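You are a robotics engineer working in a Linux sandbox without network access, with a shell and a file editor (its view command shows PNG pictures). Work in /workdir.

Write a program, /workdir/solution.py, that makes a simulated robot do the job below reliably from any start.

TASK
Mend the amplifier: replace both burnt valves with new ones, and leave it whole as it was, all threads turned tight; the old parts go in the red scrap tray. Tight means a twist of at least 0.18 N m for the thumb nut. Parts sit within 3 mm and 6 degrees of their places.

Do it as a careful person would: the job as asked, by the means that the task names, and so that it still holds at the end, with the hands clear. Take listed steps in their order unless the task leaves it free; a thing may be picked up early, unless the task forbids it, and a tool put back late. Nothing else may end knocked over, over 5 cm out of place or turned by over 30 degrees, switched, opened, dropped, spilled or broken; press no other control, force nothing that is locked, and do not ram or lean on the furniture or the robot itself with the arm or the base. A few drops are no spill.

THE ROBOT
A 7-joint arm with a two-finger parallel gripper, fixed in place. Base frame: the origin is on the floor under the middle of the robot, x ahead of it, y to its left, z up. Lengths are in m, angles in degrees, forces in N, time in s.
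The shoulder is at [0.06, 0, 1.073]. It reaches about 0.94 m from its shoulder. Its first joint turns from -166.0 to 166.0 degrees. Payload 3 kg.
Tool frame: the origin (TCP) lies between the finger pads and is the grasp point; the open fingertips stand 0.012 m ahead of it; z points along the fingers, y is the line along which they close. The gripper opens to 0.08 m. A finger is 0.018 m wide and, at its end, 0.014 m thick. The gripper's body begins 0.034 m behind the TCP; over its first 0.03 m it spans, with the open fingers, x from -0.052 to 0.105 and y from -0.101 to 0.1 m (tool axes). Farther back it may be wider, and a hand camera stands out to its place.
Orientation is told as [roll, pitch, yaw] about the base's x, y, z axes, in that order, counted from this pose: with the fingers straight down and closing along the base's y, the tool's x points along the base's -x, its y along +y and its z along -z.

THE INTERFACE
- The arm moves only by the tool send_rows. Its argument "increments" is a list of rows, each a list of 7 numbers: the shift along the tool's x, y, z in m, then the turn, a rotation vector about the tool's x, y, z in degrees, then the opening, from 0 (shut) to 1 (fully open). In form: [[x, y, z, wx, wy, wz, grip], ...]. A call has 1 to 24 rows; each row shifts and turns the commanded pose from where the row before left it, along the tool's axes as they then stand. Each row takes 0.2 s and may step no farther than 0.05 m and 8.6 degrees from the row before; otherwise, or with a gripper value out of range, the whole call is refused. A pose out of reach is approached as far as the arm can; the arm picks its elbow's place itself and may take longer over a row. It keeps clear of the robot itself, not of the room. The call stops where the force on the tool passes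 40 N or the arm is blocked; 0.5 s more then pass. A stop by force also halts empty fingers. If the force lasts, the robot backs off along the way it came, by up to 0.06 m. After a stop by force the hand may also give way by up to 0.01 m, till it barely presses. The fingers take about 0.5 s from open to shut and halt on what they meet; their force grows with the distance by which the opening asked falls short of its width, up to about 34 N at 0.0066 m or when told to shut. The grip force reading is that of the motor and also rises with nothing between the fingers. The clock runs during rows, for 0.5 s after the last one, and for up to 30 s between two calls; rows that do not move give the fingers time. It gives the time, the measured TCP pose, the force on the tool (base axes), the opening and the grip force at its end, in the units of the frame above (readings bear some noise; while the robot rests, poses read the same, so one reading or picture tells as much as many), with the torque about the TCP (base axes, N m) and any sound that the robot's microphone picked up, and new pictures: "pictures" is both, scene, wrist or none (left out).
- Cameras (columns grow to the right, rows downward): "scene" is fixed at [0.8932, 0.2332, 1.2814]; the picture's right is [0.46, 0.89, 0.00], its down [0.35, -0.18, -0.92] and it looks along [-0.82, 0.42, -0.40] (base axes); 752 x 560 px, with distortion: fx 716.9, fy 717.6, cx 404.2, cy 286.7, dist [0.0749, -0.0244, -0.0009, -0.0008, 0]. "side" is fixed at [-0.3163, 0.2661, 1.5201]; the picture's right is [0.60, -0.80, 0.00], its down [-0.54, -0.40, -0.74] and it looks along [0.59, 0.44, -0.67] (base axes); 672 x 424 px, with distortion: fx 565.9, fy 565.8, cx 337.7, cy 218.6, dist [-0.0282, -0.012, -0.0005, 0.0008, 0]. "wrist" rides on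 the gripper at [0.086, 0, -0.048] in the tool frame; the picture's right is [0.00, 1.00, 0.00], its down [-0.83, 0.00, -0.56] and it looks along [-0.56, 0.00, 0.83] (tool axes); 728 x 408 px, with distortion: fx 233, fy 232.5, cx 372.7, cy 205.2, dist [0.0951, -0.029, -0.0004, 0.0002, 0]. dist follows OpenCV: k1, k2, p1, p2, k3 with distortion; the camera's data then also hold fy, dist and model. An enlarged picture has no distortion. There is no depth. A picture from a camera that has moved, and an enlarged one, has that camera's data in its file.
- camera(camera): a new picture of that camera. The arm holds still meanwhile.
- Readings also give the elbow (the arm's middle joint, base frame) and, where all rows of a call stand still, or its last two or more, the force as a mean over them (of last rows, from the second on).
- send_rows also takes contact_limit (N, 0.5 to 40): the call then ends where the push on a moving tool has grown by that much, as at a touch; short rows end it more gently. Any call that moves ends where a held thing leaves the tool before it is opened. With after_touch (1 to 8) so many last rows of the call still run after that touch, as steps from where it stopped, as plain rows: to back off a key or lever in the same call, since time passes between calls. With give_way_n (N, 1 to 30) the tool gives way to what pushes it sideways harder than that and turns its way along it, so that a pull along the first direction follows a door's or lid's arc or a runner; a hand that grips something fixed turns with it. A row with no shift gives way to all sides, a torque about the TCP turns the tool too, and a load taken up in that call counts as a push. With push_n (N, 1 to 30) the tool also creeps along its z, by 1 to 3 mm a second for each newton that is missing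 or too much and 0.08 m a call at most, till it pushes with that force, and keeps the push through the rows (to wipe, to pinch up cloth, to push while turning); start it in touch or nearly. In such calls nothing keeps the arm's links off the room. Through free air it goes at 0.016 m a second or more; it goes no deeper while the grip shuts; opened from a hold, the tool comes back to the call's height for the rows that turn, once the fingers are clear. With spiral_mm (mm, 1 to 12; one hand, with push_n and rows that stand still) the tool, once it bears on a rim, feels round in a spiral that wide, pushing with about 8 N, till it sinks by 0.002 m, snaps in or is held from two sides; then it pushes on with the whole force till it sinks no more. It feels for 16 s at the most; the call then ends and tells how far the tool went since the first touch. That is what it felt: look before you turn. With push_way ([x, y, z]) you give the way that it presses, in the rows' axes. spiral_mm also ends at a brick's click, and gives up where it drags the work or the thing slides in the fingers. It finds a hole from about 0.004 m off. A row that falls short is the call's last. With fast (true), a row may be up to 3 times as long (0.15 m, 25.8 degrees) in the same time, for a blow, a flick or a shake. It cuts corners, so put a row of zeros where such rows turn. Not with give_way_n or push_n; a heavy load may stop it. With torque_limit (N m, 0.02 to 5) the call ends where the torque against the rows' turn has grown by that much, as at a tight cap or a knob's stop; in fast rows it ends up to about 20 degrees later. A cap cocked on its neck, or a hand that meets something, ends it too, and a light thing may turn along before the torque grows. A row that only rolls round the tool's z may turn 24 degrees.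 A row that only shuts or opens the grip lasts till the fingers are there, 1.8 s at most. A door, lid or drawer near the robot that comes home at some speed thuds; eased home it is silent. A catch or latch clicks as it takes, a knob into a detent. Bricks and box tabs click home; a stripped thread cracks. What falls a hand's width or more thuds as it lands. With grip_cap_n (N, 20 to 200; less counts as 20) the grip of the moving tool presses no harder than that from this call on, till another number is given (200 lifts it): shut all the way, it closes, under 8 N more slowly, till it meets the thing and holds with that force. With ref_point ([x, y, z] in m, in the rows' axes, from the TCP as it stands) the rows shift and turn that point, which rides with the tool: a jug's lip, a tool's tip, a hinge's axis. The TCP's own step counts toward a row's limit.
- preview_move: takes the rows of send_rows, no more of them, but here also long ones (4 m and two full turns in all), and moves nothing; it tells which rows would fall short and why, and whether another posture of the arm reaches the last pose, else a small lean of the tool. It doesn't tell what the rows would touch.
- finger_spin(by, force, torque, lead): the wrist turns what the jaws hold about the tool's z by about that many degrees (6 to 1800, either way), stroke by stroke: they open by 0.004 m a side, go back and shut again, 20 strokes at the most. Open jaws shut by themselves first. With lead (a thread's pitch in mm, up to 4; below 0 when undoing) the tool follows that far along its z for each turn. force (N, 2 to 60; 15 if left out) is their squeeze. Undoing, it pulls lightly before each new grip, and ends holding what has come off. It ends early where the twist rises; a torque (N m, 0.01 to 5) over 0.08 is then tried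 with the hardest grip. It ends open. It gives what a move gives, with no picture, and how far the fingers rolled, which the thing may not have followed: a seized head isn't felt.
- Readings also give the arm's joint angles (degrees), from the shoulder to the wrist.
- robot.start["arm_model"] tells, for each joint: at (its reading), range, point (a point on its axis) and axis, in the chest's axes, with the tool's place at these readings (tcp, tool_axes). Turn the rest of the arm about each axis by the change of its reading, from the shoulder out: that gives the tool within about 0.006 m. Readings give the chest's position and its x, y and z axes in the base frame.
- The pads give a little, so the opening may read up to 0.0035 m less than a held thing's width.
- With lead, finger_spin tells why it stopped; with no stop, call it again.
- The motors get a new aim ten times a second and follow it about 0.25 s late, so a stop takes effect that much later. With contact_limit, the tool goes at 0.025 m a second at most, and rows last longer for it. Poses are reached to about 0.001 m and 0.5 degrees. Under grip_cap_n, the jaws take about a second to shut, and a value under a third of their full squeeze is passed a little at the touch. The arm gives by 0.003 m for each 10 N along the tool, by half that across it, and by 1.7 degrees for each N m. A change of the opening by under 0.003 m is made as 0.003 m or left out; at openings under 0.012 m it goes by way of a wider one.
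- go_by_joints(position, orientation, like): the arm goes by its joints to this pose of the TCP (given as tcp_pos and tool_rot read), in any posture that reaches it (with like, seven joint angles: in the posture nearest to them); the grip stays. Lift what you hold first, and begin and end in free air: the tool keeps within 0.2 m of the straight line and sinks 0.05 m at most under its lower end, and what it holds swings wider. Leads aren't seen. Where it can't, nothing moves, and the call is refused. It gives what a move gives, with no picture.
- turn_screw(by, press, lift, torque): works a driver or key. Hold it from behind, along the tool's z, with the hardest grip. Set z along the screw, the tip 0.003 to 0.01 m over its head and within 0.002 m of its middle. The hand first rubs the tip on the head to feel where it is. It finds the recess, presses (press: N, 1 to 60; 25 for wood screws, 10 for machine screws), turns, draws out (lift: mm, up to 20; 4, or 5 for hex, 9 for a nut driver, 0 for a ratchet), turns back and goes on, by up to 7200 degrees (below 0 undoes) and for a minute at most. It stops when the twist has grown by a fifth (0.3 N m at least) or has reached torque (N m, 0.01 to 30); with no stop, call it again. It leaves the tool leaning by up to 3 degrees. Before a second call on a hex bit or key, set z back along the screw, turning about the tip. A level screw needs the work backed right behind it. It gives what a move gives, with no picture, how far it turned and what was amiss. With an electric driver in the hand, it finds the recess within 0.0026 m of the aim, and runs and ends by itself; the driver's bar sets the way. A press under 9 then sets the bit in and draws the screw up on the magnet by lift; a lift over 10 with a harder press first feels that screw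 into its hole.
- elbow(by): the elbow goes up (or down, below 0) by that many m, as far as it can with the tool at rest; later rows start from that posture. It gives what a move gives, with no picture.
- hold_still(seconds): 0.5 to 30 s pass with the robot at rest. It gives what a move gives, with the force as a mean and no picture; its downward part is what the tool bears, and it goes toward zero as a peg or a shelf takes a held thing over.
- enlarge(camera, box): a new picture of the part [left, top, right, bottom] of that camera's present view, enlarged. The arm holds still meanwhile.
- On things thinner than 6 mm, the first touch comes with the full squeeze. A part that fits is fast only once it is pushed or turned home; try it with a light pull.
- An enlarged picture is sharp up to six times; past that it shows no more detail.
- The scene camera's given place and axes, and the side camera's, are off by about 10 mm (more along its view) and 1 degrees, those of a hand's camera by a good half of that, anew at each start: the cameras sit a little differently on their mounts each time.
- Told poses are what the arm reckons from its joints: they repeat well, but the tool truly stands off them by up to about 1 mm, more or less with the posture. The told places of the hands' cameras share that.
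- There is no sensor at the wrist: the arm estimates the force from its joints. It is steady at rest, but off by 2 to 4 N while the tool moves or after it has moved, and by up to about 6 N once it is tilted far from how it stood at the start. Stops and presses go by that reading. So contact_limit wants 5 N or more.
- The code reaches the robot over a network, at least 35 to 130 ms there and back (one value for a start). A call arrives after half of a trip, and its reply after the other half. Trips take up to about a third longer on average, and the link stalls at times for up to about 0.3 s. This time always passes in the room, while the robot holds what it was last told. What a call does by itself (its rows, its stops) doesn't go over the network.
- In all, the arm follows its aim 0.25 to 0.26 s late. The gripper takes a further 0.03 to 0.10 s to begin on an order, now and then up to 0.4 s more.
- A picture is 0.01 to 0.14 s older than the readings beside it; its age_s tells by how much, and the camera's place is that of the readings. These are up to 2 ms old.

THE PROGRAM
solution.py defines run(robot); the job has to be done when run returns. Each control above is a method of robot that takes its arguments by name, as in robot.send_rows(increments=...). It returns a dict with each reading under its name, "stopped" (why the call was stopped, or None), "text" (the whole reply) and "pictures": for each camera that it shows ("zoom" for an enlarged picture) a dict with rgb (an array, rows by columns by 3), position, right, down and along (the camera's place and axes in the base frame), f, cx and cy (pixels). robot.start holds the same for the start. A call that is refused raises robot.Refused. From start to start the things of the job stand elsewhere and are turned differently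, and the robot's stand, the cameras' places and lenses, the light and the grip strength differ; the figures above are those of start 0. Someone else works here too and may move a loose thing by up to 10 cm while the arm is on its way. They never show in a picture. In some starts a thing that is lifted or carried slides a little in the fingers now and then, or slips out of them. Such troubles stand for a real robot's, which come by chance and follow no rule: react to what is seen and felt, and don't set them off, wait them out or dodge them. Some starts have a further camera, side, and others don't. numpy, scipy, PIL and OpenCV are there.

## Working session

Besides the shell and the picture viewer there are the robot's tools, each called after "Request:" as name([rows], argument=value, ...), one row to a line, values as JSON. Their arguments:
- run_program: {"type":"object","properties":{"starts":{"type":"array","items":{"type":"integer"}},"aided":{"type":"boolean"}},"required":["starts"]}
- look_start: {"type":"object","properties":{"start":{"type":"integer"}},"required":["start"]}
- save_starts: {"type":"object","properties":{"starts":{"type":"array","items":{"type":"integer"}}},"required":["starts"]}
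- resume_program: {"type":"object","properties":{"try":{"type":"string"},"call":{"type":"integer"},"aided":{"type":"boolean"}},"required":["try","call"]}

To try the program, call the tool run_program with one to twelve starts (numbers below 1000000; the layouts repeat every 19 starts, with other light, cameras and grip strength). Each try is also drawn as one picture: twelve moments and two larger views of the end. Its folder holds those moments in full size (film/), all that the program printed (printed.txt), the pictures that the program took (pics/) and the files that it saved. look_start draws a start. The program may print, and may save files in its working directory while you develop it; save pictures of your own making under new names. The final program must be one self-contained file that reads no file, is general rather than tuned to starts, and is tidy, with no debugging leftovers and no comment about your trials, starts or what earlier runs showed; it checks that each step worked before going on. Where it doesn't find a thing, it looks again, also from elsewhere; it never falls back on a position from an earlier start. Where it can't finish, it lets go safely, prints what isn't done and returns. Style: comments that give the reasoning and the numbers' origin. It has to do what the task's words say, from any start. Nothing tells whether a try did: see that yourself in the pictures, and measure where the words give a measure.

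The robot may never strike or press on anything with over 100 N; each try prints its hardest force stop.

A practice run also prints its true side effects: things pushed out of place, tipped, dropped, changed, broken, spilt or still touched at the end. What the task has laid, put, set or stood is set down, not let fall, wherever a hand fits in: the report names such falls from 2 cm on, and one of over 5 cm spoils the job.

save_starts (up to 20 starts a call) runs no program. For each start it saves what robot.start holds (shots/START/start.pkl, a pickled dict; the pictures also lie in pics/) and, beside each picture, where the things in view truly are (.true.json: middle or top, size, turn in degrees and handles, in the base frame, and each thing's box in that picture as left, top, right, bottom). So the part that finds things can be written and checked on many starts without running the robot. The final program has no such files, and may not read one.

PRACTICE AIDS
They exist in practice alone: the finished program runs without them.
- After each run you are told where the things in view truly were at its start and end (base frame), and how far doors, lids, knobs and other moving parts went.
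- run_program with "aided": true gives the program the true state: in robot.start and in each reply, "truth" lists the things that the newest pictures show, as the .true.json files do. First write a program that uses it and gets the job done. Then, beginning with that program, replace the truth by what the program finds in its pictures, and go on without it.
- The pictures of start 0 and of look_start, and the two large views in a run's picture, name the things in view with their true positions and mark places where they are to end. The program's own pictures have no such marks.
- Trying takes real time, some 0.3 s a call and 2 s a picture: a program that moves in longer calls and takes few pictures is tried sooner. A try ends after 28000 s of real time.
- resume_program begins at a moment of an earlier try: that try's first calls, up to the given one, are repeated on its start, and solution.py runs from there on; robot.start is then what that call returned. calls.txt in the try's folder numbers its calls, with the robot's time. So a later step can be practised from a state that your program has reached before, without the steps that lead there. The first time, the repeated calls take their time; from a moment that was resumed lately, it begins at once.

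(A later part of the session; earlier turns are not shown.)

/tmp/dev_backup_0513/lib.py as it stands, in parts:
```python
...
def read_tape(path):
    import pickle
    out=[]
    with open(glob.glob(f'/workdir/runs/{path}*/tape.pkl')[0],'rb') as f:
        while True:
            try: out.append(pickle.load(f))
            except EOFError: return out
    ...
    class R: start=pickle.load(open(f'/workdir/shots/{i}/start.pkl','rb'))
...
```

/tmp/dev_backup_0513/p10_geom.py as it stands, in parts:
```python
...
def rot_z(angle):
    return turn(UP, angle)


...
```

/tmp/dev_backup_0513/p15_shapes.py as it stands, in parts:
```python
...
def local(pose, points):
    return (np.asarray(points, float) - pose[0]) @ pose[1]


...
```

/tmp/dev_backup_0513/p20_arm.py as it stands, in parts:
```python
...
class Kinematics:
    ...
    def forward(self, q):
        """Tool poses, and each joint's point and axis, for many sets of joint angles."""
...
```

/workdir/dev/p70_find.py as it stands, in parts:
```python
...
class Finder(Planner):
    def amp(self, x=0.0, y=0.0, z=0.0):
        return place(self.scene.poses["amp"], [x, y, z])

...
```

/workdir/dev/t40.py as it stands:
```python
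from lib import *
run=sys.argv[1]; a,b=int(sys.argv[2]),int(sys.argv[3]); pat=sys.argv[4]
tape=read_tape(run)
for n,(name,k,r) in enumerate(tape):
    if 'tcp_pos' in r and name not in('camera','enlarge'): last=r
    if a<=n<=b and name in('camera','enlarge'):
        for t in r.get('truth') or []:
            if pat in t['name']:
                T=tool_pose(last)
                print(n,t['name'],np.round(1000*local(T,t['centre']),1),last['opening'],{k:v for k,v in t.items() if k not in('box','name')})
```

Request:
run_program(starts=[77,80,88,90,94,81,82,84,85,86], aided=true)

```text
start 77: the program ran to its end; ended at 998 s after 292 calls; force stops 0; side effects: none; picture: runs/024_start77/film.png
truly, at the start (base frame, m): retainer bar middle [0.562, 0.477, 0.874], turned -45.0 degrees; power valve middle [0.88, 0.284, 0.755], turned 129.0 degrees; power valve middle [0.796, 0.255, 0.755], turned 36.0 degrees; thumb nut middle [0.562, 0.477, 0.885], turned -45.0 degrees; burnt valve middle [0.535, 0.504, 0.829], turned -45.0 degrees; burnt valve middle [0.589, 0.45, 0.829], turned -45.0 degrees; red scrap tray top [0.693, 0.179, 0.744], turned 140.0 degrees
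truly, at the end (base frame, m): retainer bar middle [0.562, 0.478, 0.874], turned -45.0 degrees; power valve middle [0.535, 0.504, 0.829], turned -44.0 degrees; power valve middle [0.589, 0.45, 0.829], turned -44.0 degrees; thumb nut middle [0.562, 0.477, 0.885], turned 127.0 degrees; burnt valve middle [0.663, 0.205, 0.76], turned -42.0 degrees; burnt valve middle [0.728, 0.158, 0.76], turned -38.0 degrees; red scrap tray top [0.693, 0.178, 0.744], turned 140.0 degrees; scrap tray middle [0.693, 0.178, 0.756], turned -40.0 degrees; switch washer middle [0.771, 0.058, 0.756], turned -45.0 degrees; small pickup ring middle [0.839, 0.062, 0.757], turned 45.0 degrees; large pickup ring middle [0.887, 0.11, 0.757], turned 45.0 degrees; switch nut middle [0.808, 0.021, 0.758], turned -45.0 degrees; valve holder middle [0.79, 0.346, 0.752], turned -59.0 degrees; parts board middle [0.896, 0.118, 0.749], turned -45.0 degrees; bridge pickup middle [0.937, 0.159, 0.761], turned 45.0 degrees; switch tip middle [0.839, -0.01, 0.756], turned -45.0 degrees
nut: it has not come off
The amplifier is mended.

start 80: the program ran to its end; ended at 863 s after 286 calls; force stops 0; side effects: none; picture: runs/024_start80/film.png
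truly, at the start (base frame, m): retainer bar middle [0.527, 0.513, 0.874], turned -45.0 degrees; power valve middle [0.433, 0.475, 0.755], turned 170.0 degrees; power valve middle [0.83, 0.349, 0.755], turned -147.0 degrees; thumb nut middle [0.527, 0.513, 0.885], turned -45.0 degrees; burnt valve middle [0.5, 0.54, 0.829], turned -45.0 degrees; burnt valve middle [0.554, 0.486, 0.829], turned -45.0 degrees; red scrap tray top [0.628, 0.25, 0.744], turned 141.0 degrees
truly, at the end (base frame, m): retainer bar middle [0.527, 0.513, 0.874], turned -46.0 degrees; power valve middle [0.554, 0.486, 0.829], turned -45.0 degrees; power valve middle [0.5, 0.539, 0.829], turned -45.0 degrees; thumb nut middle [0.527, 0.513, 0.885], turned -115.0 degrees; burnt valve middle [0.662, 0.227, 0.76], turned -41.0 degrees; burnt valve middle [0.598, 0.278, 0.76], turned -36.0 degrees; red scrap tray top [0.628, 0.25, 0.744], turned 141.0 degrees; scrap tray middle [0.628, 0.25, 0.756], turned -39.0 degrees; valve holder middle [0.758, 0.355, 0.752], turned -45.0 degrees; switch washer middle [0.735, 0.093, 0.756], turned -45.0 degrees; small pickup ring middle [0.804, 0.097, 0.757], turned 45.0 degrees; large pickup ring middle [0.852, 0.145, 0.757], turned 45.0 degrees; switch nut middle [0.772, 0.057, 0.758], turned -45.0 degrees; parts board middle [0.861, 0.153, 0.749], turned -45.0 degrees; bridge pickup middle [0.902, 0.194, 0.761], turned 45.0 degrees; switch tip middle [0.803, 0.025, 0.756], turned -45.0 degrees
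The amplifier is mended.

start 88: the program ran to its end; ended at 920 s after 324 calls; force stops 0; side effects: none; picture: runs/024_start88/film.png
truly, at the start (base frame, m): retainer bar middle [0.492, 0.407, 0.874], turned -45.0 degrees; power valve middle [0.742, 0.295, 0.755], turned -146.0 degrees; power valve middle [0.762, 0.17, 0.756], turned 77.0 degrees; thumb nut middle [0.491, 0.407, 0.885], turned -45.0 degrees; burnt valve middle [0.465, 0.433, 0.829], turned -45.0 degrees; burnt valve middle [0.518, 0.38, 0.829], turned -45.0 degrees; red scrap tray top [0.608, 0.115, 0.744], turned 142.0 degrees; scrap tray middle [0.608, 0.115, 0.756], turned -38.0 degrees
truly, at the end (base frame, m): retainer bar middle [0.491, 0.407, 0.874], turned -45.0 degrees; power valve middle [0.465, 0.433, 0.829], turned -45.0 degrees; power valve middle [0.519, 0.38, 0.829], turned -44.0 degrees; thumb nut middle [0.492, 0.407, 0.885], turned -97.0 degrees; burnt valve middle [0.574, 0.138, 0.76], turned 141.0 degrees; burnt valve middle [0.639, 0.089, 0.76], turned -36.0 degrees; red scrap tray top [0.608, 0.115, 0.744], turned 142.0 degrees; scrap tray middle [0.608, 0.115, 0.756], turned -38.0 degrees; switch washer middle [0.7, -0.013, 0.756], turned -45.0 degrees; valve holder middle [0.722, 0.248, 0.752], turned -45.0 degrees; small pickup ring middle [0.769, -0.009, 0.757], turned 45.0 degrees; switch nut middle [0.737, -0.05, 0.758], turned -45.0 degrees; large pickup ring middle [0.817, 0.039, 0.757], turned 45.0 degrees; parts board middle [0.825, 0.047, 0.749], turned -45.0 degrees; switch tip middle [0.768, -0.081, 0.756], turned -45.0 degrees; bridge pickup middle [0.866, 0.088, 0.761], turned 45.0 degrees
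holder: new 1 does not go into it
The amplifier is mended.

start 90: the program ran to its end; ended at 906 s after 296 calls; force stops 0; side effects: none; picture: runs/024_start90/film.png
truly, at the start (base frame, m): retainer bar middle [0.492, 0.548, 0.874], turned -45.0 degrees; power valve middle [0.69, 0.366, 0.755], turned 26.0 degrees; power valve middle [0.791, 0.442, 0.756], turned 43.0 degrees; thumb nut middle [0.491, 0.548, 0.885], turned -45.0 degrees; burnt valve middle [0.465, 0.575, 0.829], turned -45.0 degrees; burnt valve middle [0.518, 0.521, 0.829], turned -45.0 degrees; red scrap tray top [0.617, 0.292, 0.744], turned 133.0 degrees
truly, at the end (base frame, m): retainer bar middle [0.492, 0.548, 0.874], turned -45.0 degrees; power valve middle [0.518, 0.521, 0.829], turned -45.0 degrees; power valve middle [0.464, 0.575, 0.829], turned -46.0 degrees; thumb nut middle [0.491, 0.548, 0.885], turned -97.0 degrees; burnt valve middle [0.647, 0.265, 0.76], turned -49.0 degrees; burnt valve middle [0.586, 0.318, 0.76], turned 136.0 degrees; red scrap tray top [0.617, 0.292, 0.744], turned 133.0 degrees; scrap tray middle [0.617, 0.292, 0.756], turned -47.0 degrees; valve holder middle [0.704, 0.422, 0.752], turned -38.0 degrees; switch washer middle [0.7, 0.129, 0.756], turned -45.0 degrees; small pickup ring middle [0.769, 0.132, 0.757], turned 45.0 degrees; large pickup ring middle [0.817, 0.18, 0.757], turned 45.0 degrees; switch nut middle [0.737, 0.092, 0.758], turned -45.0 degrees; parts board middle [0.825, 0.189, 0.749], turned -45.0 degrees; bridge pickup middle [0.866, 0.23, 0.761], turned 45.0 degrees; switch tip middle [0.768, 0.061, 0.756], turned -45.0 degrees
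The amplifier is mended.

start 94: the program ran to its end; ended at 552 s after 194 calls; force stops 0; side effects: none; picture: runs/024_start94/film.png
truly, at the start (base frame, m): retainer bar middle [0.562, 0.548, 0.874], turned -45.0 degrees; power valve middle [0.819, 0.386, 0.756], turned -159.0 degrees; power valve middle [0.546, 0.44, 0.755], turned -64.0 degrees; thumb nut middle [0.562, 0.548, 0.885], turned -45.0 degrees; burnt valve middle [0.535, 0.575, 0.829], turned -45.0 degrees; burnt valve middle [0.589, 0.521, 0.829], turned -45.0 degrees; red scrap tray top [0.704, 0.261, 0.744], turned 138.0 degrees
truly, at the end (base frame, m): retainer bar middle [0.377, 0.532, 0.744], turned -105.0 degrees; power valve middle [0.841, 0.308, 0.793], turned 128.0 degrees; power valve middle [0.589, 0.521, 0.829], turned -44.0 degrees; thumb nut middle [0.449, 0.499, 0.747], turned -158.0 degrees; burnt valve middle [0.673, 0.284, 0.76], turned 136.0 degrees; burnt valve middle [0.733, 0.231, 0.76], turned 5.0 degrees; red scrap tray top [0.704, 0.261, 0.744], turned 138.0 degrees; valve holder middle [0.816, 0.329, 0.752], turned -40.0 degrees; scrap tray middle [0.704, 0.261, 0.756], turned -42.0 degrees; large pickup ring middle [0.887, 0.18, 0.757], turned 45.0 degrees; bridge pickup middle [0.937, 0.23, 0.761], turned 45.0 degrees; parts board middle [0.896, 0.189, 0.749], turned -45.0 degrees; switch washer middle [0.771, 0.129, 0.756], turned -45.0 degrees; small pickup ring middle [0.839, 0.132, 0.757], turned 45.0 degrees; neck pickup middle [0.982, 0.275, 0.761], turned 45.0 degrees; switch nut middle [0.808, 0.092, 0.758], turned -45.0 degrees
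Giving up: the hand has no room to plug new 0 in.
Not done: new 0 is not plugged in; the bar is not on; the nut is not known to be tight

start 81: the program ran to its end; ended at 818 s after 277 calls; force stops 0; side effects: none; picture: runs/024_start81/film.png
truly, at the start (base frame, m): retainer bar middle [0.103, 0.654, 0.874], turned -45.0 degrees; power valve middle [0.431, 0.473, 0.755], turned -153.0 degrees; power valve middle [0.38, 0.536, 0.755], turned -4.0 degrees; thumb nut middle [0.103, 0.654, 0.885], turned -45.0 degrees; burnt valve middle [0.076, 0.681, 0.829], turned -45.0 degrees; burnt valve middle [0.129, 0.627, 0.829], turned -45.0 degrees; red scrap tray top [0.217, 0.366, 0.744], turned 140.0 degrees; switch nut middle [0.348, 0.198, 0.758], turned -45.0 degrees; switch tip middle [0.379, 0.167, 0.756], turned -45.0 degrees; small pickup ring middle [0.38, 0.238, 0.757], turned 45.0 degrees; switch washer middle [0.311, 0.235, 0.756], turned -45.0 degrees; large pickup ring middle [0.428, 0.286, 0.757], turned 45.0 degrees; parts board middle [0.436, 0.295, 0.749], turned -45.0 degrees; bridge pickup middle [0.477, 0.336, 0.761], turned 45.0 degrees
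truly, at the end (base frame, m): retainer bar middle [0.102, 0.654, 0.874], turned -45.0 degrees; power valve middle [0.076, 0.681, 0.829], turned -45.0 degrees; power valve middle [0.129, 0.627, 0.829], turned -45.0 degrees; thumb nut middle [0.102, 0.654, 0.885], turned -99.0 degrees; burnt valve middle [0.182, 0.387, 0.76], turned 149.0 degrees; burnt valve middle [0.244, 0.336, 0.76], turned -38.0 degrees; red scrap tray top [0.217, 0.366, 0.744], turned 140.0 degrees; scrap tray middle [0.217, 0.366, 0.756], turned -40.0 degrees; switch washer middle [0.311, 0.235, 0.756], turned -45.0 degrees; valve holder middle [0.327, 0.498, 0.752], turned -45.0 degrees; small pickup ring middle [0.38, 0.238, 0.757], turned 45.0 degrees; switch nut middle [0.348, 0.198, 0.758], turned -45.0 degrees; large pickup ring middle [0.428, 0.286, 0.757], turned 45.0 degrees; parts board middle [0.436, 0.295, 0.749], turned -45.0 degrees; switch tip middle [0.379, 0.167, 0.756], turned -45.0 degrees; bridge pickup middle [0.477, 0.336, 0.761], turned 45.0 degrees
bar: it does not seem to be where it was
The amplifier is mended.

start 82: the program ran to its end; ended at 863 s after 281 calls; force stops 0; side effects: none; picture: runs/024_start82/film.png
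truly, at the start (base frame, m): retainer bar middle [0.244, 0.583, 0.874], turned -45.0 degrees; power valve middle [0.444, 0.376, 0.755], turned -141.0 degrees; power valve middle [0.6, 0.408, 0.755], turned 115.0 degrees; thumb nut middle [0.244, 0.583, 0.885], turned -45.0 degrees; burnt valve middle [0.217, 0.61, 0.829], turned -45.0 degrees; burnt valve middle [0.271, 0.556, 0.829], turned -45.0 degrees; red scrap tray top [0.372, 0.292, 0.744], turned 137.0 degrees
truly, at the end (base frame, m): retainer bar middle [0.243, 0.583, 0.874], turned -45.0 degrees; power valve middle [0.271, 0.556, 0.829], turned -45.0 degrees; power valve middle [0.217, 0.61, 0.829], turned -45.0 degrees; thumb nut middle [0.244, 0.583, 0.885], turned -88.0 degrees; burnt valve middle [0.339, 0.294, 0.76], turned -135.0 degrees; burnt valve middle [0.406, 0.272, 0.76], turned -41.0 degrees; red scrap tray top [0.372, 0.292, 0.744], turned 137.0 degrees; scrap tray middle [0.372, 0.292, 0.756], turned -43.0 degrees; switch washer middle [0.453, 0.164, 0.756], turned -45.0 degrees; valve holder middle [0.475, 0.426, 0.752], turned -45.0 degrees; small pickup ring middle [0.521, 0.168, 0.757], turned 45.0 degrees; switch nut middle [0.489, 0.127, 0.758], turned -45.0 degrees; large pickup ring middle [0.569, 0.216, 0.757], turned 45.0 degrees; parts board middle [0.578, 0.224, 0.749], turned -45.0 degrees; switch tip middle [0.52, 0.096, 0.756], turned -45.0 degrees; bridge pickup middle [0.619, 0.265, 0.761], turned 45.0 degrees
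The amplifier is mended.

start 84: the program ran to its end; ended at 911 s after 286 calls; force stops 0; side effects: none; picture: runs/024_start84/film.png
truly, at the start (base frame, m): retainer bar middle [0.492, 0.548, 0.874], turned -45.0 degrees; power valve middle [0.735, 0.332, 0.755], turned 45.0 degrees; power valve middle [0.807, 0.353, 0.755], turned -171.0 degrees; thumb nut middle [0.491, 0.548, 0.885], turned -45.0 degrees; burnt valve middle [0.465, 0.575, 0.829], turned -45.0 degrees; burnt valve middle [0.518, 0.521, 0.829], turned -45.0 degrees; red scrap tray top [0.614, 0.275, 0.744], turned 129.0 degrees; switch washer middle [0.689, 0.154, 0.756], turned -47.0 degrees; switch nut middle [0.725, 0.117, 0.758], turned -47.0 degrees; switch tip middle [0.755, 0.085, 0.756], turned -47.0 degrees; small pickup ring middle [0.758, 0.156, 0.757], turned 43.0 degrees
truly, at the end (base frame, m): retainer bar middle [0.491, 0.548, 0.874], turned -45.0 degrees; power valve middle [0.518, 0.521, 0.829], turned -45.0 degrees; power valve middle [0.464, 0.575, 0.829], turned -45.0 degrees; thumb nut middle [0.491, 0.548, 0.885], turned 83.0 degrees; burnt valve middle [0.635, 0.239, 0.76], turned -53.0 degrees; burnt valve middle [0.589, 0.309, 0.76], turned -4.0 degrees; red scrap tray top [0.614, 0.275, 0.744], turned 129.0 degrees; scrap tray middle [0.614, 0.275, 0.756], turned -51.0 degrees; switch washer middle [0.689, 0.154, 0.756], turned -47.0 degrees; small pickup ring middle [0.758, 0.156, 0.757], turned 43.0 degrees; switch nut middle [0.725, 0.117, 0.758], turned -47.0 degrees; valve holder middle [0.719, 0.415, 0.752], turned -47.0 degrees; large pickup ring middle [0.807, 0.203, 0.757], turned 43.0 degrees; parts board middle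 [0.816, 0.211, 0.749], turned -47.0 degrees; switch tip middle [0.755, 0.085, 0.756], turned -47.0 degrees; bridge pickup middle [0.858, 0.251, 0.761], turned 43.0 degrees
The amplifier is mended.

start 85: the program ran to its end; ended at 862 s after 291 calls; force stops 0; side effects: none; picture: runs/024_start85/film.png
truly, at the start (base frame, m): retainer bar middle [0.103, 0.654, 0.874], turned -45.0 degrees; power valve middle [0.427, 0.496, 0.755], turned -153.0 degrees; power valve middle [0.321, 0.445, 0.755], turned -118.0 degrees; thumb nut middle [0.103, 0.654, 0.885], turned -45.0 degrees; burnt valve middle [0.076, 0.681, 0.829], turned -45.0 degrees; burnt valve middle [0.129, 0.627, 0.829], turned -45.0 degrees; red scrap tray top [0.227, 0.369, 0.744], turned 140.0 degrees; large pickup ring middle [0.428, 0.286, 0.757], turned 45.0 degrees; bridge pickup middle [0.477, 0.336, 0.761], turned 45.0 degrees; small pickup ring middle [0.38, 0.238, 0.757], turned 45.0 degrees; parts board middle [0.436, 0.295, 0.749], turned -45.0 degrees; switch nut middle [0.348, 0.198, 0.758], turned -45.0 degrees; switch tip middle [0.379, 0.167, 0.756], turned -45.0 degrees; neck pickup middle [0.523, 0.381, 0.761], turned 45.0 degrees; switch washer middle [0.311, 0.235, 0.756], turned -45.0 degrees
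truly, at the end (base frame, m): retainer bar middle [0.102, 0.654, 0.874], turned -45.0 degrees; power valve middle [0.129, 0.627, 0.829], turned -45.0 degrees; power valve middle [0.076, 0.681, 0.829], turned -45.0 degrees; thumb nut middle [0.102, 0.654, 0.885], turned -82.0 degrees; burnt valve middle [0.192, 0.392, 0.76], turned 138.0 degrees; burnt valve middle [0.254, 0.339, 0.76], turned -38.0 degrees; red scrap tray top [0.227, 0.369, 0.744], turned 140.0 degrees; scrap tray middle [0.227, 0.369, 0.756], turned -40.0 degrees; switch washer middle [0.311, 0.235, 0.756], turned -45.0 degrees; valve holder middle [0.355, 0.502, 0.752], turned -47.0 degrees; small pickup ring middle [0.38, 0.238, 0.757], turned 45.0 degrees; switch nut middle [0.348, 0.198, 0.758], turned -45.0 degrees; large pickup ring middle [0.428, 0.286, 0.757], turned 45.0 degrees; parts board middle [0.436, 0.295, 0.749], turned -45.0 degrees; switch tip middle [0.379, 0.167, 0.756], turned -45.0 degrees; bridge pickup middle [0.477, 0.336, 0.761], turned 45.0 degrees
The amplifier is mended.

start 86: the program ran to its end; ended at 849 s after 286 calls; force stops 0; side effects: none; picture: runs/024_start86/film.png
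truly, at the start (base frame, m): retainer bar middle [0.685, 0.34, 0.874], turned -90.0 degrees; power valve middle [0.789, 0.105, 0.755], turned -9.0 degrees; power valve middle [0.73, 0.016, 0.755], turned -94.0 degrees; thumb nut middle [0.685, 0.34, 0.885], turned -90.0 degrees; burnt valve middle [0.685, 0.378, 0.829], turned -90.0 degrees; burnt valve middle [0.685, 0.302, 0.829], turned -90.0 degrees; red scrap tray top [0.581, 0.05, 0.744], turned 91.0 degrees
truly, at the end (base frame, m): retainer bar middle [0.685, 0.341, 0.874], turned -90.0 degrees; power valve middle [0.685, 0.302, 0.829], turned -90.0 degrees; power valve middle [0.685, 0.378, 0.829], turned -91.0 degrees; thumb nut middle [0.685, 0.34, 0.885], turned -137.0 degrees; burnt valve middle [0.564, 0.07, 0.759], turned -177.0 degrees; burnt valve middle [0.575, 0.01, 0.76], turned -86.0 degrees; red scrap tray top [0.581, 0.05, 0.744], turned 91.0 degrees; scrap tray middle [0.581, 0.05, 0.756], turned -89.0 degrees; valve holder middle [0.698, 0.109, 0.752], turned -92.0 degrees; switch washer middle [0.536, -0.104, 0.756], turned -90.0 degrees; small pickup ring middle [0.587, -0.15, 0.757], turned 0.0 degrees; switch nut middle [0.536, -0.156, 0.758], turned -90.0 degrees; large pickup ring middle [0.655, -0.15, 0.757], turned 0.0 degrees; parts board middle [0.667, -0.15, 0.749], turned -90.0 degrees; bridge pickup middle [0.725, -0.15, 0.761], turned 0.0 degrees; switch tip middle [0.536, -0.2, 0.756], turned -90.0 degrees
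new 0: it turned in the fingers
new 0: it slipped out of the fingers
The amplifier is mended.
```

```bash
cd /workdir/dev; cat > mis <<'E'
#!/bin/bash
# mis RUN [before] : the lines before each mishap
for d in /workdir/runs/$1*; do r=$(basename $d); W=${W:-190} ./lg $r | grep -B${2:-4} "MISHAP\|GIVEUP" | grep -v "^@[0-9]*  " > /tmp/mis.txt; [ -s /tmp/mis.txt ] && echo "== $r" && cat /tmp/mis.txt; done
E
chmod +x mis; ./mis 024 5; python3 moved.py 024_start86 024_start88
```

```text
== 024_start77
@55 spin 7.5217
#56 finger force=20 by=-1800 torque=1.0 lead=-0.8 t313 [0.5617,0.4775,0.9029] [1,1,-162] F [1,2,0] Tz 0.02 o 0.0394 0 q [14,42,37,91,-30,56,-137]  fingers rolled: -661.0 strokes: 6
@56 spin 10.3246
#57 finger force=20 by=-1800 torque=1.0 lead=-0.8 t388 [0.5612,0.477,0.9095] [1,0,-103] F [0,1,0] Tz 0.08 o 0.0374 0 q [7,46,46,91,-38,60,-192]  fingers rolled: -960.0 strokes: 6
@57 spin 16.9226
@57 MISHAP nut: it has not come off
== 024_start81
@205 lower [-0.3252,0.6348,2.1808]
#211 send_r 1r t574 [0.1298,0.6274,0.8453] [0,20,0] F [-1,-10,25] Tz 0.04 o 0.0276 41 q [71,34,10,105,20,47,65]  heard: snap
@211 pushed 0.012 [0.1298,0.6274,0.8453] [-0.8,-9.7,24.6] True
@214 PLAN bar 0.8356 [0.0,0.0,13.8] [0.0,0.0,-1.0] 32.0 goal [0.0,0.0,138.0]
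@217 confirm bar 0.2948 [0.5943,0.6915,0.0041] -0.3161
@217 MISHAP bar: it does not seem to be where it was
== 024_start86
@146 examine new 0 0.6856 [264.6374,10.9058,53.1626] -151.8181
@148 mark 0.7718 0.849 103 120 [264.5696,11.338,24.1279]
@148 PLAN new 0 2.4858 [0.0,0.0,44.0] [0.1228,0.1228,-0.9848] 28.6 goal [-38.0,0.0,89.0]
@150 confirm new 0 0.7629 [-0.2065,-0.2369,-0.0352] 0.0
@151 lower [-0.0493,-0.2935,-0.3865]
@153 MISHAP new 0: it turned in the fingers
#154 send_r 5r t484 [0.6965,0.0751,0.8521] [0,10,86] F [0,2,2] Tz 0.1 o 0.0 24 q [11,34,-2,104,-12,45,-68] stopped in row 1: the held thing left the tool
@154 MISHAP new 0: it slipped out of the fingers
== 024_start88
#221 send_r 13r contact=6.0 t609 [0.7271,0.1707,0.8339] [-2,70,120] F [1,-1,-2] Tz -0.08 o 0.0278 36 q [37,50,-10,92,-73,67,-42] stopped in row 9: the arm was blocked (hand on something outs
@221 lower [-2.3505,-6.5107,20.3111]
#222 send_r 1r t610 [0.7272,0.1708,0.8402] [-2,70,120] F [1,-1,-3] Tz -0.06 o 0.0278 36 q [37,50,-10,92,-73,67,-42]  hardest press of base,trunk or arm so far: 45 N
#223 send_r 17r contact=6.0 t614 [0.7272,0.1711,0.8351] [-2,70,120] F [1,-1,-3] Tz -0.05 o 0.0278 36 q [37,50,-11,92,-73,67,-42] stopped in row 13: the arm was blocked (hand on something out
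@223 lower [-2.2505,-6.1107,21.5111]
@223 MISHAP holder: new 1 does not go into it
== 024_start94
@179 lower [-0.6491,0.8026,0.6843]
@185 examine holder 0.8598 [334.5456,25.0088,7.9481] 4.8457
@189 examine new 0 0.6256 [366.7629,27.9272,52.9379] 4.6036
@191 mark 0.7539 -0.0011 0 120 [366.8432,27.9739,23.9117]
@193 mark 0.8191 0.4827 76 120 [366.6977,27.88,23.9161]
@193 GIVEUP the hand has no room to plug new 0 in Traceback (most recent call last):
024_start86 #52 nut [0,0,148] y149 t0 | #62 nut [-45,-116,7] y-96 t0 | #78 bar [-135,-146,4] y90 t0 | #93 old [276,-123,20] y-90 t92 | #105 old [270,-121,19] y-87 t92 | #106 old [330,-110,20] y4 t92 | #119 new [106,-145,15] y-170 t92 | #136 new [265,11,53] y40 t0 | #181 new [-38,0,89] y-1 t0 | #237 new [38,0,89] y0 t0
024_start88 #50 nut [-1,-1,148] y129 t0 | #62 nut [-45,-117,7] y-113 t0 | #83 bar [-104,-176,4] y0 t0 | #100 old [248,-132,20] y-174 t92 | #116 old [329,-121,20] y9 t92 | #129 new [99,-146,15] y-4 t92 | #147 new [243,50,53] y-50 t0 | #175 new [37,-1,89] y1 t0 | #182 holder [275,50,57] y1 t0 | #183 holder [299,5,57] y1 t0 | #185 holder [299,5,12] y1 t0 | #200 new [83,-145,15] y-176 t92 | #232 new [266,3,53] y20 t0 | #259 new [-37,-1,89] y0 t0
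```

```bash
cd /workdir/dev; ALL=1 W=330 ./lg 024_start88 217 240 | grep -v "enlarge\|examine"; echo; ALL=1 W=200 ./lg 024_start86 151 156; python3 t40.py 024_start86 150 160 "power valve" | cut -c1-200; echo; W=260 ./lg 024_start77 48 75
```

```text
#217 send_r 23r contact=6.0 t600 [0.7287,0.1723,0.8373] [-2,70,119] F [1,-1,-4] Tz 0.0 o 0.0278 36 q [37,50,-10,91,-72,68,-42] stopped in row 17: the arm was blocked (hand on something outside) the wrist leant on something,up to 42 N hardest press of base,trunk or arm so far: 41 N
@217 lower [-0.7505,-4.9107,23.7111]
#218 send_r 1r t601 [0.7284,0.1724,0.8439] [-2,70,119] F [0,-1,-4] Tz 0.03 o 0.0278 36 q [37,50,-10,91,-72,68,-43]  hardest press of base,trunk or arm so far: 41 N
#219 send_r 18r contact=6.0 t604 [0.7317,0.1784,0.8265] [-2,70,120] F [3,-7,-4] Tz 0.07 o 0.0278 36 q [37,52,-10,89,-72,68,-42] stopped in row 13: the arm was blocked (hand on something outside) the wrist leant on something,up to 46 N hardest press of base,trunk or arm so far: 45 N
@219 lower [2.2495,1.1893,12.9111]
#220 send_r 1r t606 [0.7323,0.179,0.8323] [-2,70,120] F [1,-2,-3] Tz 0.04 o 0.0278 36 q [37,52,-10,89,-72,68,-43]  the wrist leant on something,up to 32 N hardest press of base,trunk or arm so far: 45 N
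#221 send_r 13r contact=6.0 t609 [0.7271,0.1707,0.8339] [-2,70,120] F [1,-1,-2] Tz -0.08 o 0.0278 36 q [37,50,-10,92,-73,67,-42] stopped in row 9: the arm was blocked (hand on something outside) the wrist leant on something,up to 43 N hardest press of base,trunk or arm so far: 45 N
@221 lower [-2.3505,-6.5107,20.3111]
#222 send_r 1r t610 [0.7272,0.1708,0.8402] [-2,70,120] F [1,-1,-3] Tz -0.06 o 0.0278 36 q [37,50,-10,92,-73,67,-42]  hardest press of base,trunk or arm so far: 45 N
#223 send_r 17r contact=6.0 t614 [0.7272,0.1711,0.8351] [-2,70,120] F [1,-1,-3] Tz -0.05 o 0.0278 36 q [37,50,-11,92,-73,67,-42] stopped in row 13: the arm was blocked (hand on something outside) the wrist leant on something,up to 44 N hardest press of base,trunk or arm so far: 45 N
@223 lower [-2.2505,-6.1107,21.5111]
@223 MISHAP holder: new 1 does not go into it
#224 send_r 4r t615 [0.7276,0.1708,0.8801] [-2,70,120] F [1,-1,-4] Tz -0.12 o 0.0278 35 q [37,45,-11,94,-72,68,-45]  hardest press of base,trunk or arm so far: 45 N
#225 send_r 16r t619 [0.6877,0.2418,1.0236] [0,0,75] F [-2,-1,0] Tz -0.09 o 0.0278 36 q [13,24,9,92,-4,64,-51]  hardest press of base,trunk or arm so far: 45 N
#227 send_r 4r t620 [0.7675,0.1933,1.0203] [0,0,45] F [0,0,0] Tz 0.08 o 0.0278 36 q [13,37,3,73,-2,70,-29]  hardest press of base,trunk or arm so far: 45 N
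#229 send_r 24r t626 [0.6814,0.2211,0.859] [0,70,-59] F [-1,3,1] Tz 0.02 o 0.0278 36 q [-3,58,10,72,50,93,46]  hardest press of base,trunk or arm so far: 45 N
#231 send_r 23r contact=6.0 t631 [0.6821,0.2206,0.8139] [-1,70,-59] F [-3,2,2] Tz -0.14 o 0.0278 36 q [-3,64,10,68,49,92,44] stopped in row 22: TOUCH hardest press of base,trunk or arm so far: 45 N
@231 lower [0.0367,-0.6208,0.4749]
#232 send_r 1r t632 [0.6821,0.2206,0.8138] [-1,70,-59] F [-3,2,2] Tz -0.15 o 0.0387 0 q [-3,64,10,68,49,92,44]  hardest press of base,trunk or arm so far: 45 N
#233 send_r 4r t634 [0.6824,0.2205,0.8588] [-1,70,-59] F [-2,2,1] Tz -0.26 o 0.0387 0 q [-3,59,10,71,49,93,46]  hardest press of base,trunk or arm so far: 45 N
#234 send_r 18r t638 [0.7278,0.1756,0.8941] [0,0,0] F [0,0,1] Tz -0.04 o 0.0387 0 q [18,36,-4,93,4,50,13]  hardest press of base,trunk or arm so far: 45 N
#236 send_r 9r t640 [0.7492,0.156,0.8673] [0,0,60] F [-1,0,0] Tz 0.02 o 0.0387 0 q [8,42,6,88,-6,51,-44]  hardest press of base,trunk or arm so far: 45 N
#238 send_r 4r t642 [0.6512,0.2234,0.8921] [0,0,60] F [0,-1,0] Tz 0.12 o 0.0387 0 q [13,27,9,109,-6,44,-35]  hardest press of base,trunk or arm so far: 45 N
#240 send_r 3r t644 [0.7041,0.2026,0.8925] [0,0,75] F [-1,-1,0] Tz 0.08 o 0.0387 0 q [8,34,10,97,-8,49,-53]  hardest press of base,trunk or arm so far: 45 N

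#151 send_r 20r contact=6.0 t481 [0.6965,0.0748,0.8076] [0,10,86] F [1,0,2] Tz 0.19 o 0.0384 0 q [11,38,-3,104,-12,41,-68] 
@151 lower [-0.0493,-0.2935,-0.3865]
#152 send_r 1r grip_ca=40.0 t482 [0.6964,0.0749,0.8077] [0,10,86] F [1,0,2] Tz 0.2 o 0.0274 34 q [11,38,-3,104,-12,41,-68] 
#153 send_r 4r t483 [0.6963,0.0751,0.8519] [0,10,86] F [1,1,1] Tz 0.14 o 0.0174 0 q [11,34,-2,104,-12,45,-69] 
@153 MISHAP new 0: it turned in the fingers
#154 send_r 5r t484 [0.6965,0.0751,0.8521] [0,10,86] F [0,2,2] Tz 0.1 o 0.0 24 q [11,34,-2,104,-12,45,-68] stopped in row 1: the held thing left the tool
@154 MISHAP new 0: it slipped out of the fingers
#155 send_r 1r t485 [0.6965,0.0752,0.852] [0,10,86] F [0,2,2] Tz 0.12 o 0.0101 0 q [11,34,-2,104,-12,45,-68] 
#156 send_r 11r t488 [0.6764,0.097,0.8926] [0,0,15] F [0,-1,1] Tz 0.16 o 0.0101 0 q [17,26,-9,111,6,44,-10] 
150 power valve [-52.7 -90.2  90.9] 0.0384 {'centre': [0.789, 0.105, 0.755], 'size': [0.032, 0.032, 0.086], 'yaw': -9.0, 'tilt': 92, 'foot_top_z': [0.735, 0.776]}
150 power valve [-10.8   0.7  59.8] 0.0384 {'centre': [0.696, 0.075, 0.793], 'size': [0.032, 0.032, 0.086], 'yaw': -50.0, 'tilt': 0, 'foot_top_z': [0.75, 0.836]}
157 power valve [-110.6  -22.1  137.7] 0.0101 {'centre': [0.789, 0.105, 0.755], 'size': [0.032, 0.032, 0.086], 'yaw': -9.0, 'tilt': 92, 'foot_top_z': [0.735, 0.776]}
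157 power valve [-14.  -27.   99.5] 0.0101 {'centre': [0.697, 0.075, 0.793], 'size': [0.032, 0.032, 0.086], 'yaw': -49.0, 'tilt': 0, 'foot_top_z': [0.75, 0.836]}
159 power valve [-109.2    7.   137.6] 0.0101 {'centre': [0.789, 0.105, 0.755], 'size': [0.032, 0.032, 0.086], 'yaw': -9.0, 'tilt': 92, 'foot_top_z': [0.735, 0.776]}
159 power valve [-14.6  27.3  99.6] 0.0101 {'centre': [0.697, 0.075, 0.793], 'size': [0.032, 0.032, 0.086], 'yaw': -49.0, 'tilt': 0, 'foot_top_z': [0.75, 0.836]}

@49 examine new 1 0.6997 [322.6809,9.2075,15.2655] 1.2739
@49 PLAN nut 0.1074 [0.0,0.0,14.8] [0.0,0.0,-1.0] 26.0 goal [0.0,0.0,146.0]
@51 confirm nut 0.7271 [-0.3025,0.371,0.1342] -0.0
@52 lower [-0.4684,0.0026,-0.18]
#54 finger force=20 by=-1800 torque=1.0 lead=-0.8 t171 [0.5619,0.4776,0.8959] [0,0,-105] F [0,2,-2] Tz -0.05 o 0.0394 0 q [11,45,41,90,-34,58,-192]  fingers rolled: -840.0 strokes: 6
@54 spin 3.3208
#55 finger force=20 by=-1800 torque=1.0 lead=-0.8 t244 [0.562,0.4774,0.9001] [1,0,-104] F [0,1,0] Tz -0.15 o 0.0401 0 q [8,46,45,90,-38,59,-191]  fingers rolled: -900.0 strokes: 6
@55 spin 7.5217
#56 finger force=20 by=-1800 torque=1.0 lead=-0.8 t313 [0.5617,0.4775,0.9029] [1,1,-162] F [1,2,0] Tz 0.02 o 0.0394 0 q [14,42,37,91,-30,56,-137]  fingers rolled: -661.0 strokes: 6
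@56 spin 10.3246
#57 finger force=20 by=-1800 torque=1.0 lead=-0.8 t388 [0.5612,0.477,0.9095] [1,0,-103] F [0,1,0] Tz 0.08 o 0.0374 0 q [7,46,46,91,-38,60,-192]  fingers rolled: -960.0 strokes: 6
@57 spin 16.9226
@57 MISHAP nut: it has not come off
@63 examine nut 0.4378 [-0.0908,0.9159,162.8457] -58.1333
@67 examine nut 0.7997 [0.2515,-0.0949,152.2965] 0.0
@67 PLAN nut 0.0001 [0.0,0.0,14.8] [0.0,0.0,-1.0] 26.0 goal [0.2515,-0.0949,152.2965]
@69 confirm nut 0.6182 [-0.3492,0.1363,0.0695] 0.0
@70 lower [0.3212,0.2478,-0.4765]
#72 finger force=20 by=-1800 torque=1.0 lead=-0.8 t438 [0.5611,0.4775,0.9052] [0,0,-100] F [-1,2,-1] Tz -0.15 o 0.0234 41 q [5,48,50,91,-41,60,-194] it has come off its thread and is still held fingers rolled: -350.0 strokes: 5
@72 spin 12.6206
```

```bash
cd /workdir/dev; python3 - <<'E'
from lib import *
t=read_tape('024_start88'); kin=Kinematics(t[0][2]); amp=(np.array([0.492,0.407,0.74]),rot_z(-45))
for n in (217,219,221,231):
    r=t[n][2]; q=np.array(r['joint angles'])[None]; tcp,R,pts,ax=kin.forward(q)
    print(n,'tcp',np.round(1000*local(amp,tcp[0])),'z',np.round(R[0][:,2]@amp[1],2)); print(np.round(1000*local(amp,pts[0,3:])).tolist(),np.round(ax[0,3:]@amp[1],2).tolist())
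print(t[52][2].keys())
print(t[217][2]['text'])
E
grep -l "leant" ../runs/*/log.txt; ls ../runs/024_start88/film
```

```text
217 tcp [333.   1.  98.] z [ 0.91 -0.23 -0.34]
[[40.0, -303.0, 472.0], [151.0, -15.0, 229.0], [151.0, -15.0, 229.0], [242.0, 24.0, 132.0]] [[-0.96, 0.25, -0.14], [0.27, 0.58, -0.77], [-0.4, -0.66, -0.64], [0.91, -0.23, -0.34]]
219 tcp [331.   8.  85.] z [ 0.91 -0.22 -0.34]
[[40.0, -298.0, 461.0], [150.0, -10.0, 217.0], [150.0, -10.0, 217.0], [240.0, 30.0, 120.0]] [[-0.96, 0.25, -0.14], [0.26, 0.58, -0.77], [-0.4, -0.66, -0.64], [0.91, -0.22, -0.34]]
221 tcp [333.  -1.  93.] z [ 0.91 -0.22 -0.35]
[[40.0, -304.0, 472.0], [153.0, -19.0, 226.0], [153.0, -19.0, 226.0], [242.0, 21.0, 128.0]] [[-0.96, 0.26, -0.14], [0.27, 0.57, -0.77], [-0.4, -0.66, -0.63], [0.91, -0.22, -0.35]]
231 tcp [266.   2.  74.] z [-0.91  0.22 -0.34]
[[209.0, -367.0, 396.0], [420.0, -97.0, 204.0], [420.0, -97.0, 204.0], [358.0, -19.0, 108.0]] [[-0.72, 0.68, 0.16], [0.43, 0.61, -0.66], [-0.07, 0.75, 0.66], [-0.91, 0.22, -0.34]]
dict_keys(['stopped', 'text', 'time', 'tcp_pos', 'tool_rot', 'wrist_force', 'torque', 'opening', 'grasp_force', 'joint angles', 'elbow', 'chest position', 'chest axes', 'fingers rolled', 'strokes', 'truth', 'pictures'])
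time: 600.5
tcp_pos: [0.7287, 0.1723, 0.8373]
tool_rot: [-1.6, 70.0, 119.4]
wrist_force: [1.1, -0.6, -4.1]
torque: [-0.28, -0.12, 0.0]
opening: 0.0278
grasp_force: 36.0
joint angles: [36.7, 50.4, -10.3, 90.8, -72.2, 68.1, -42.2]
elbow: [0.306, 0.1649, 1.2119]
joints allow a turn about the tool's z of: [160.0, -160.0]
the wrist leant on something, up to 42 N
chest position: [-0.0, 0.0, 1.073]
chest axes: [[1.0, 0.0, 0.0], [0.0, 1.0, 0.0], [0.0, 0.0, 1.0]]
hardest press of base, trunk or arm so far: 41 N
stops so far: 1
stopped in row 17: the arm was blocked (hand on something outside); the commanded pose is now the measured one
../runs/024_start88/log.txt
00_0s.png
01_18s.png
02_48s.png
03_68s.png
04_90s.png
05_283s.png
06_333s.png
07_416s.png
08_518s.png
09_613s.png
10_792s.png
11_920s.png
```

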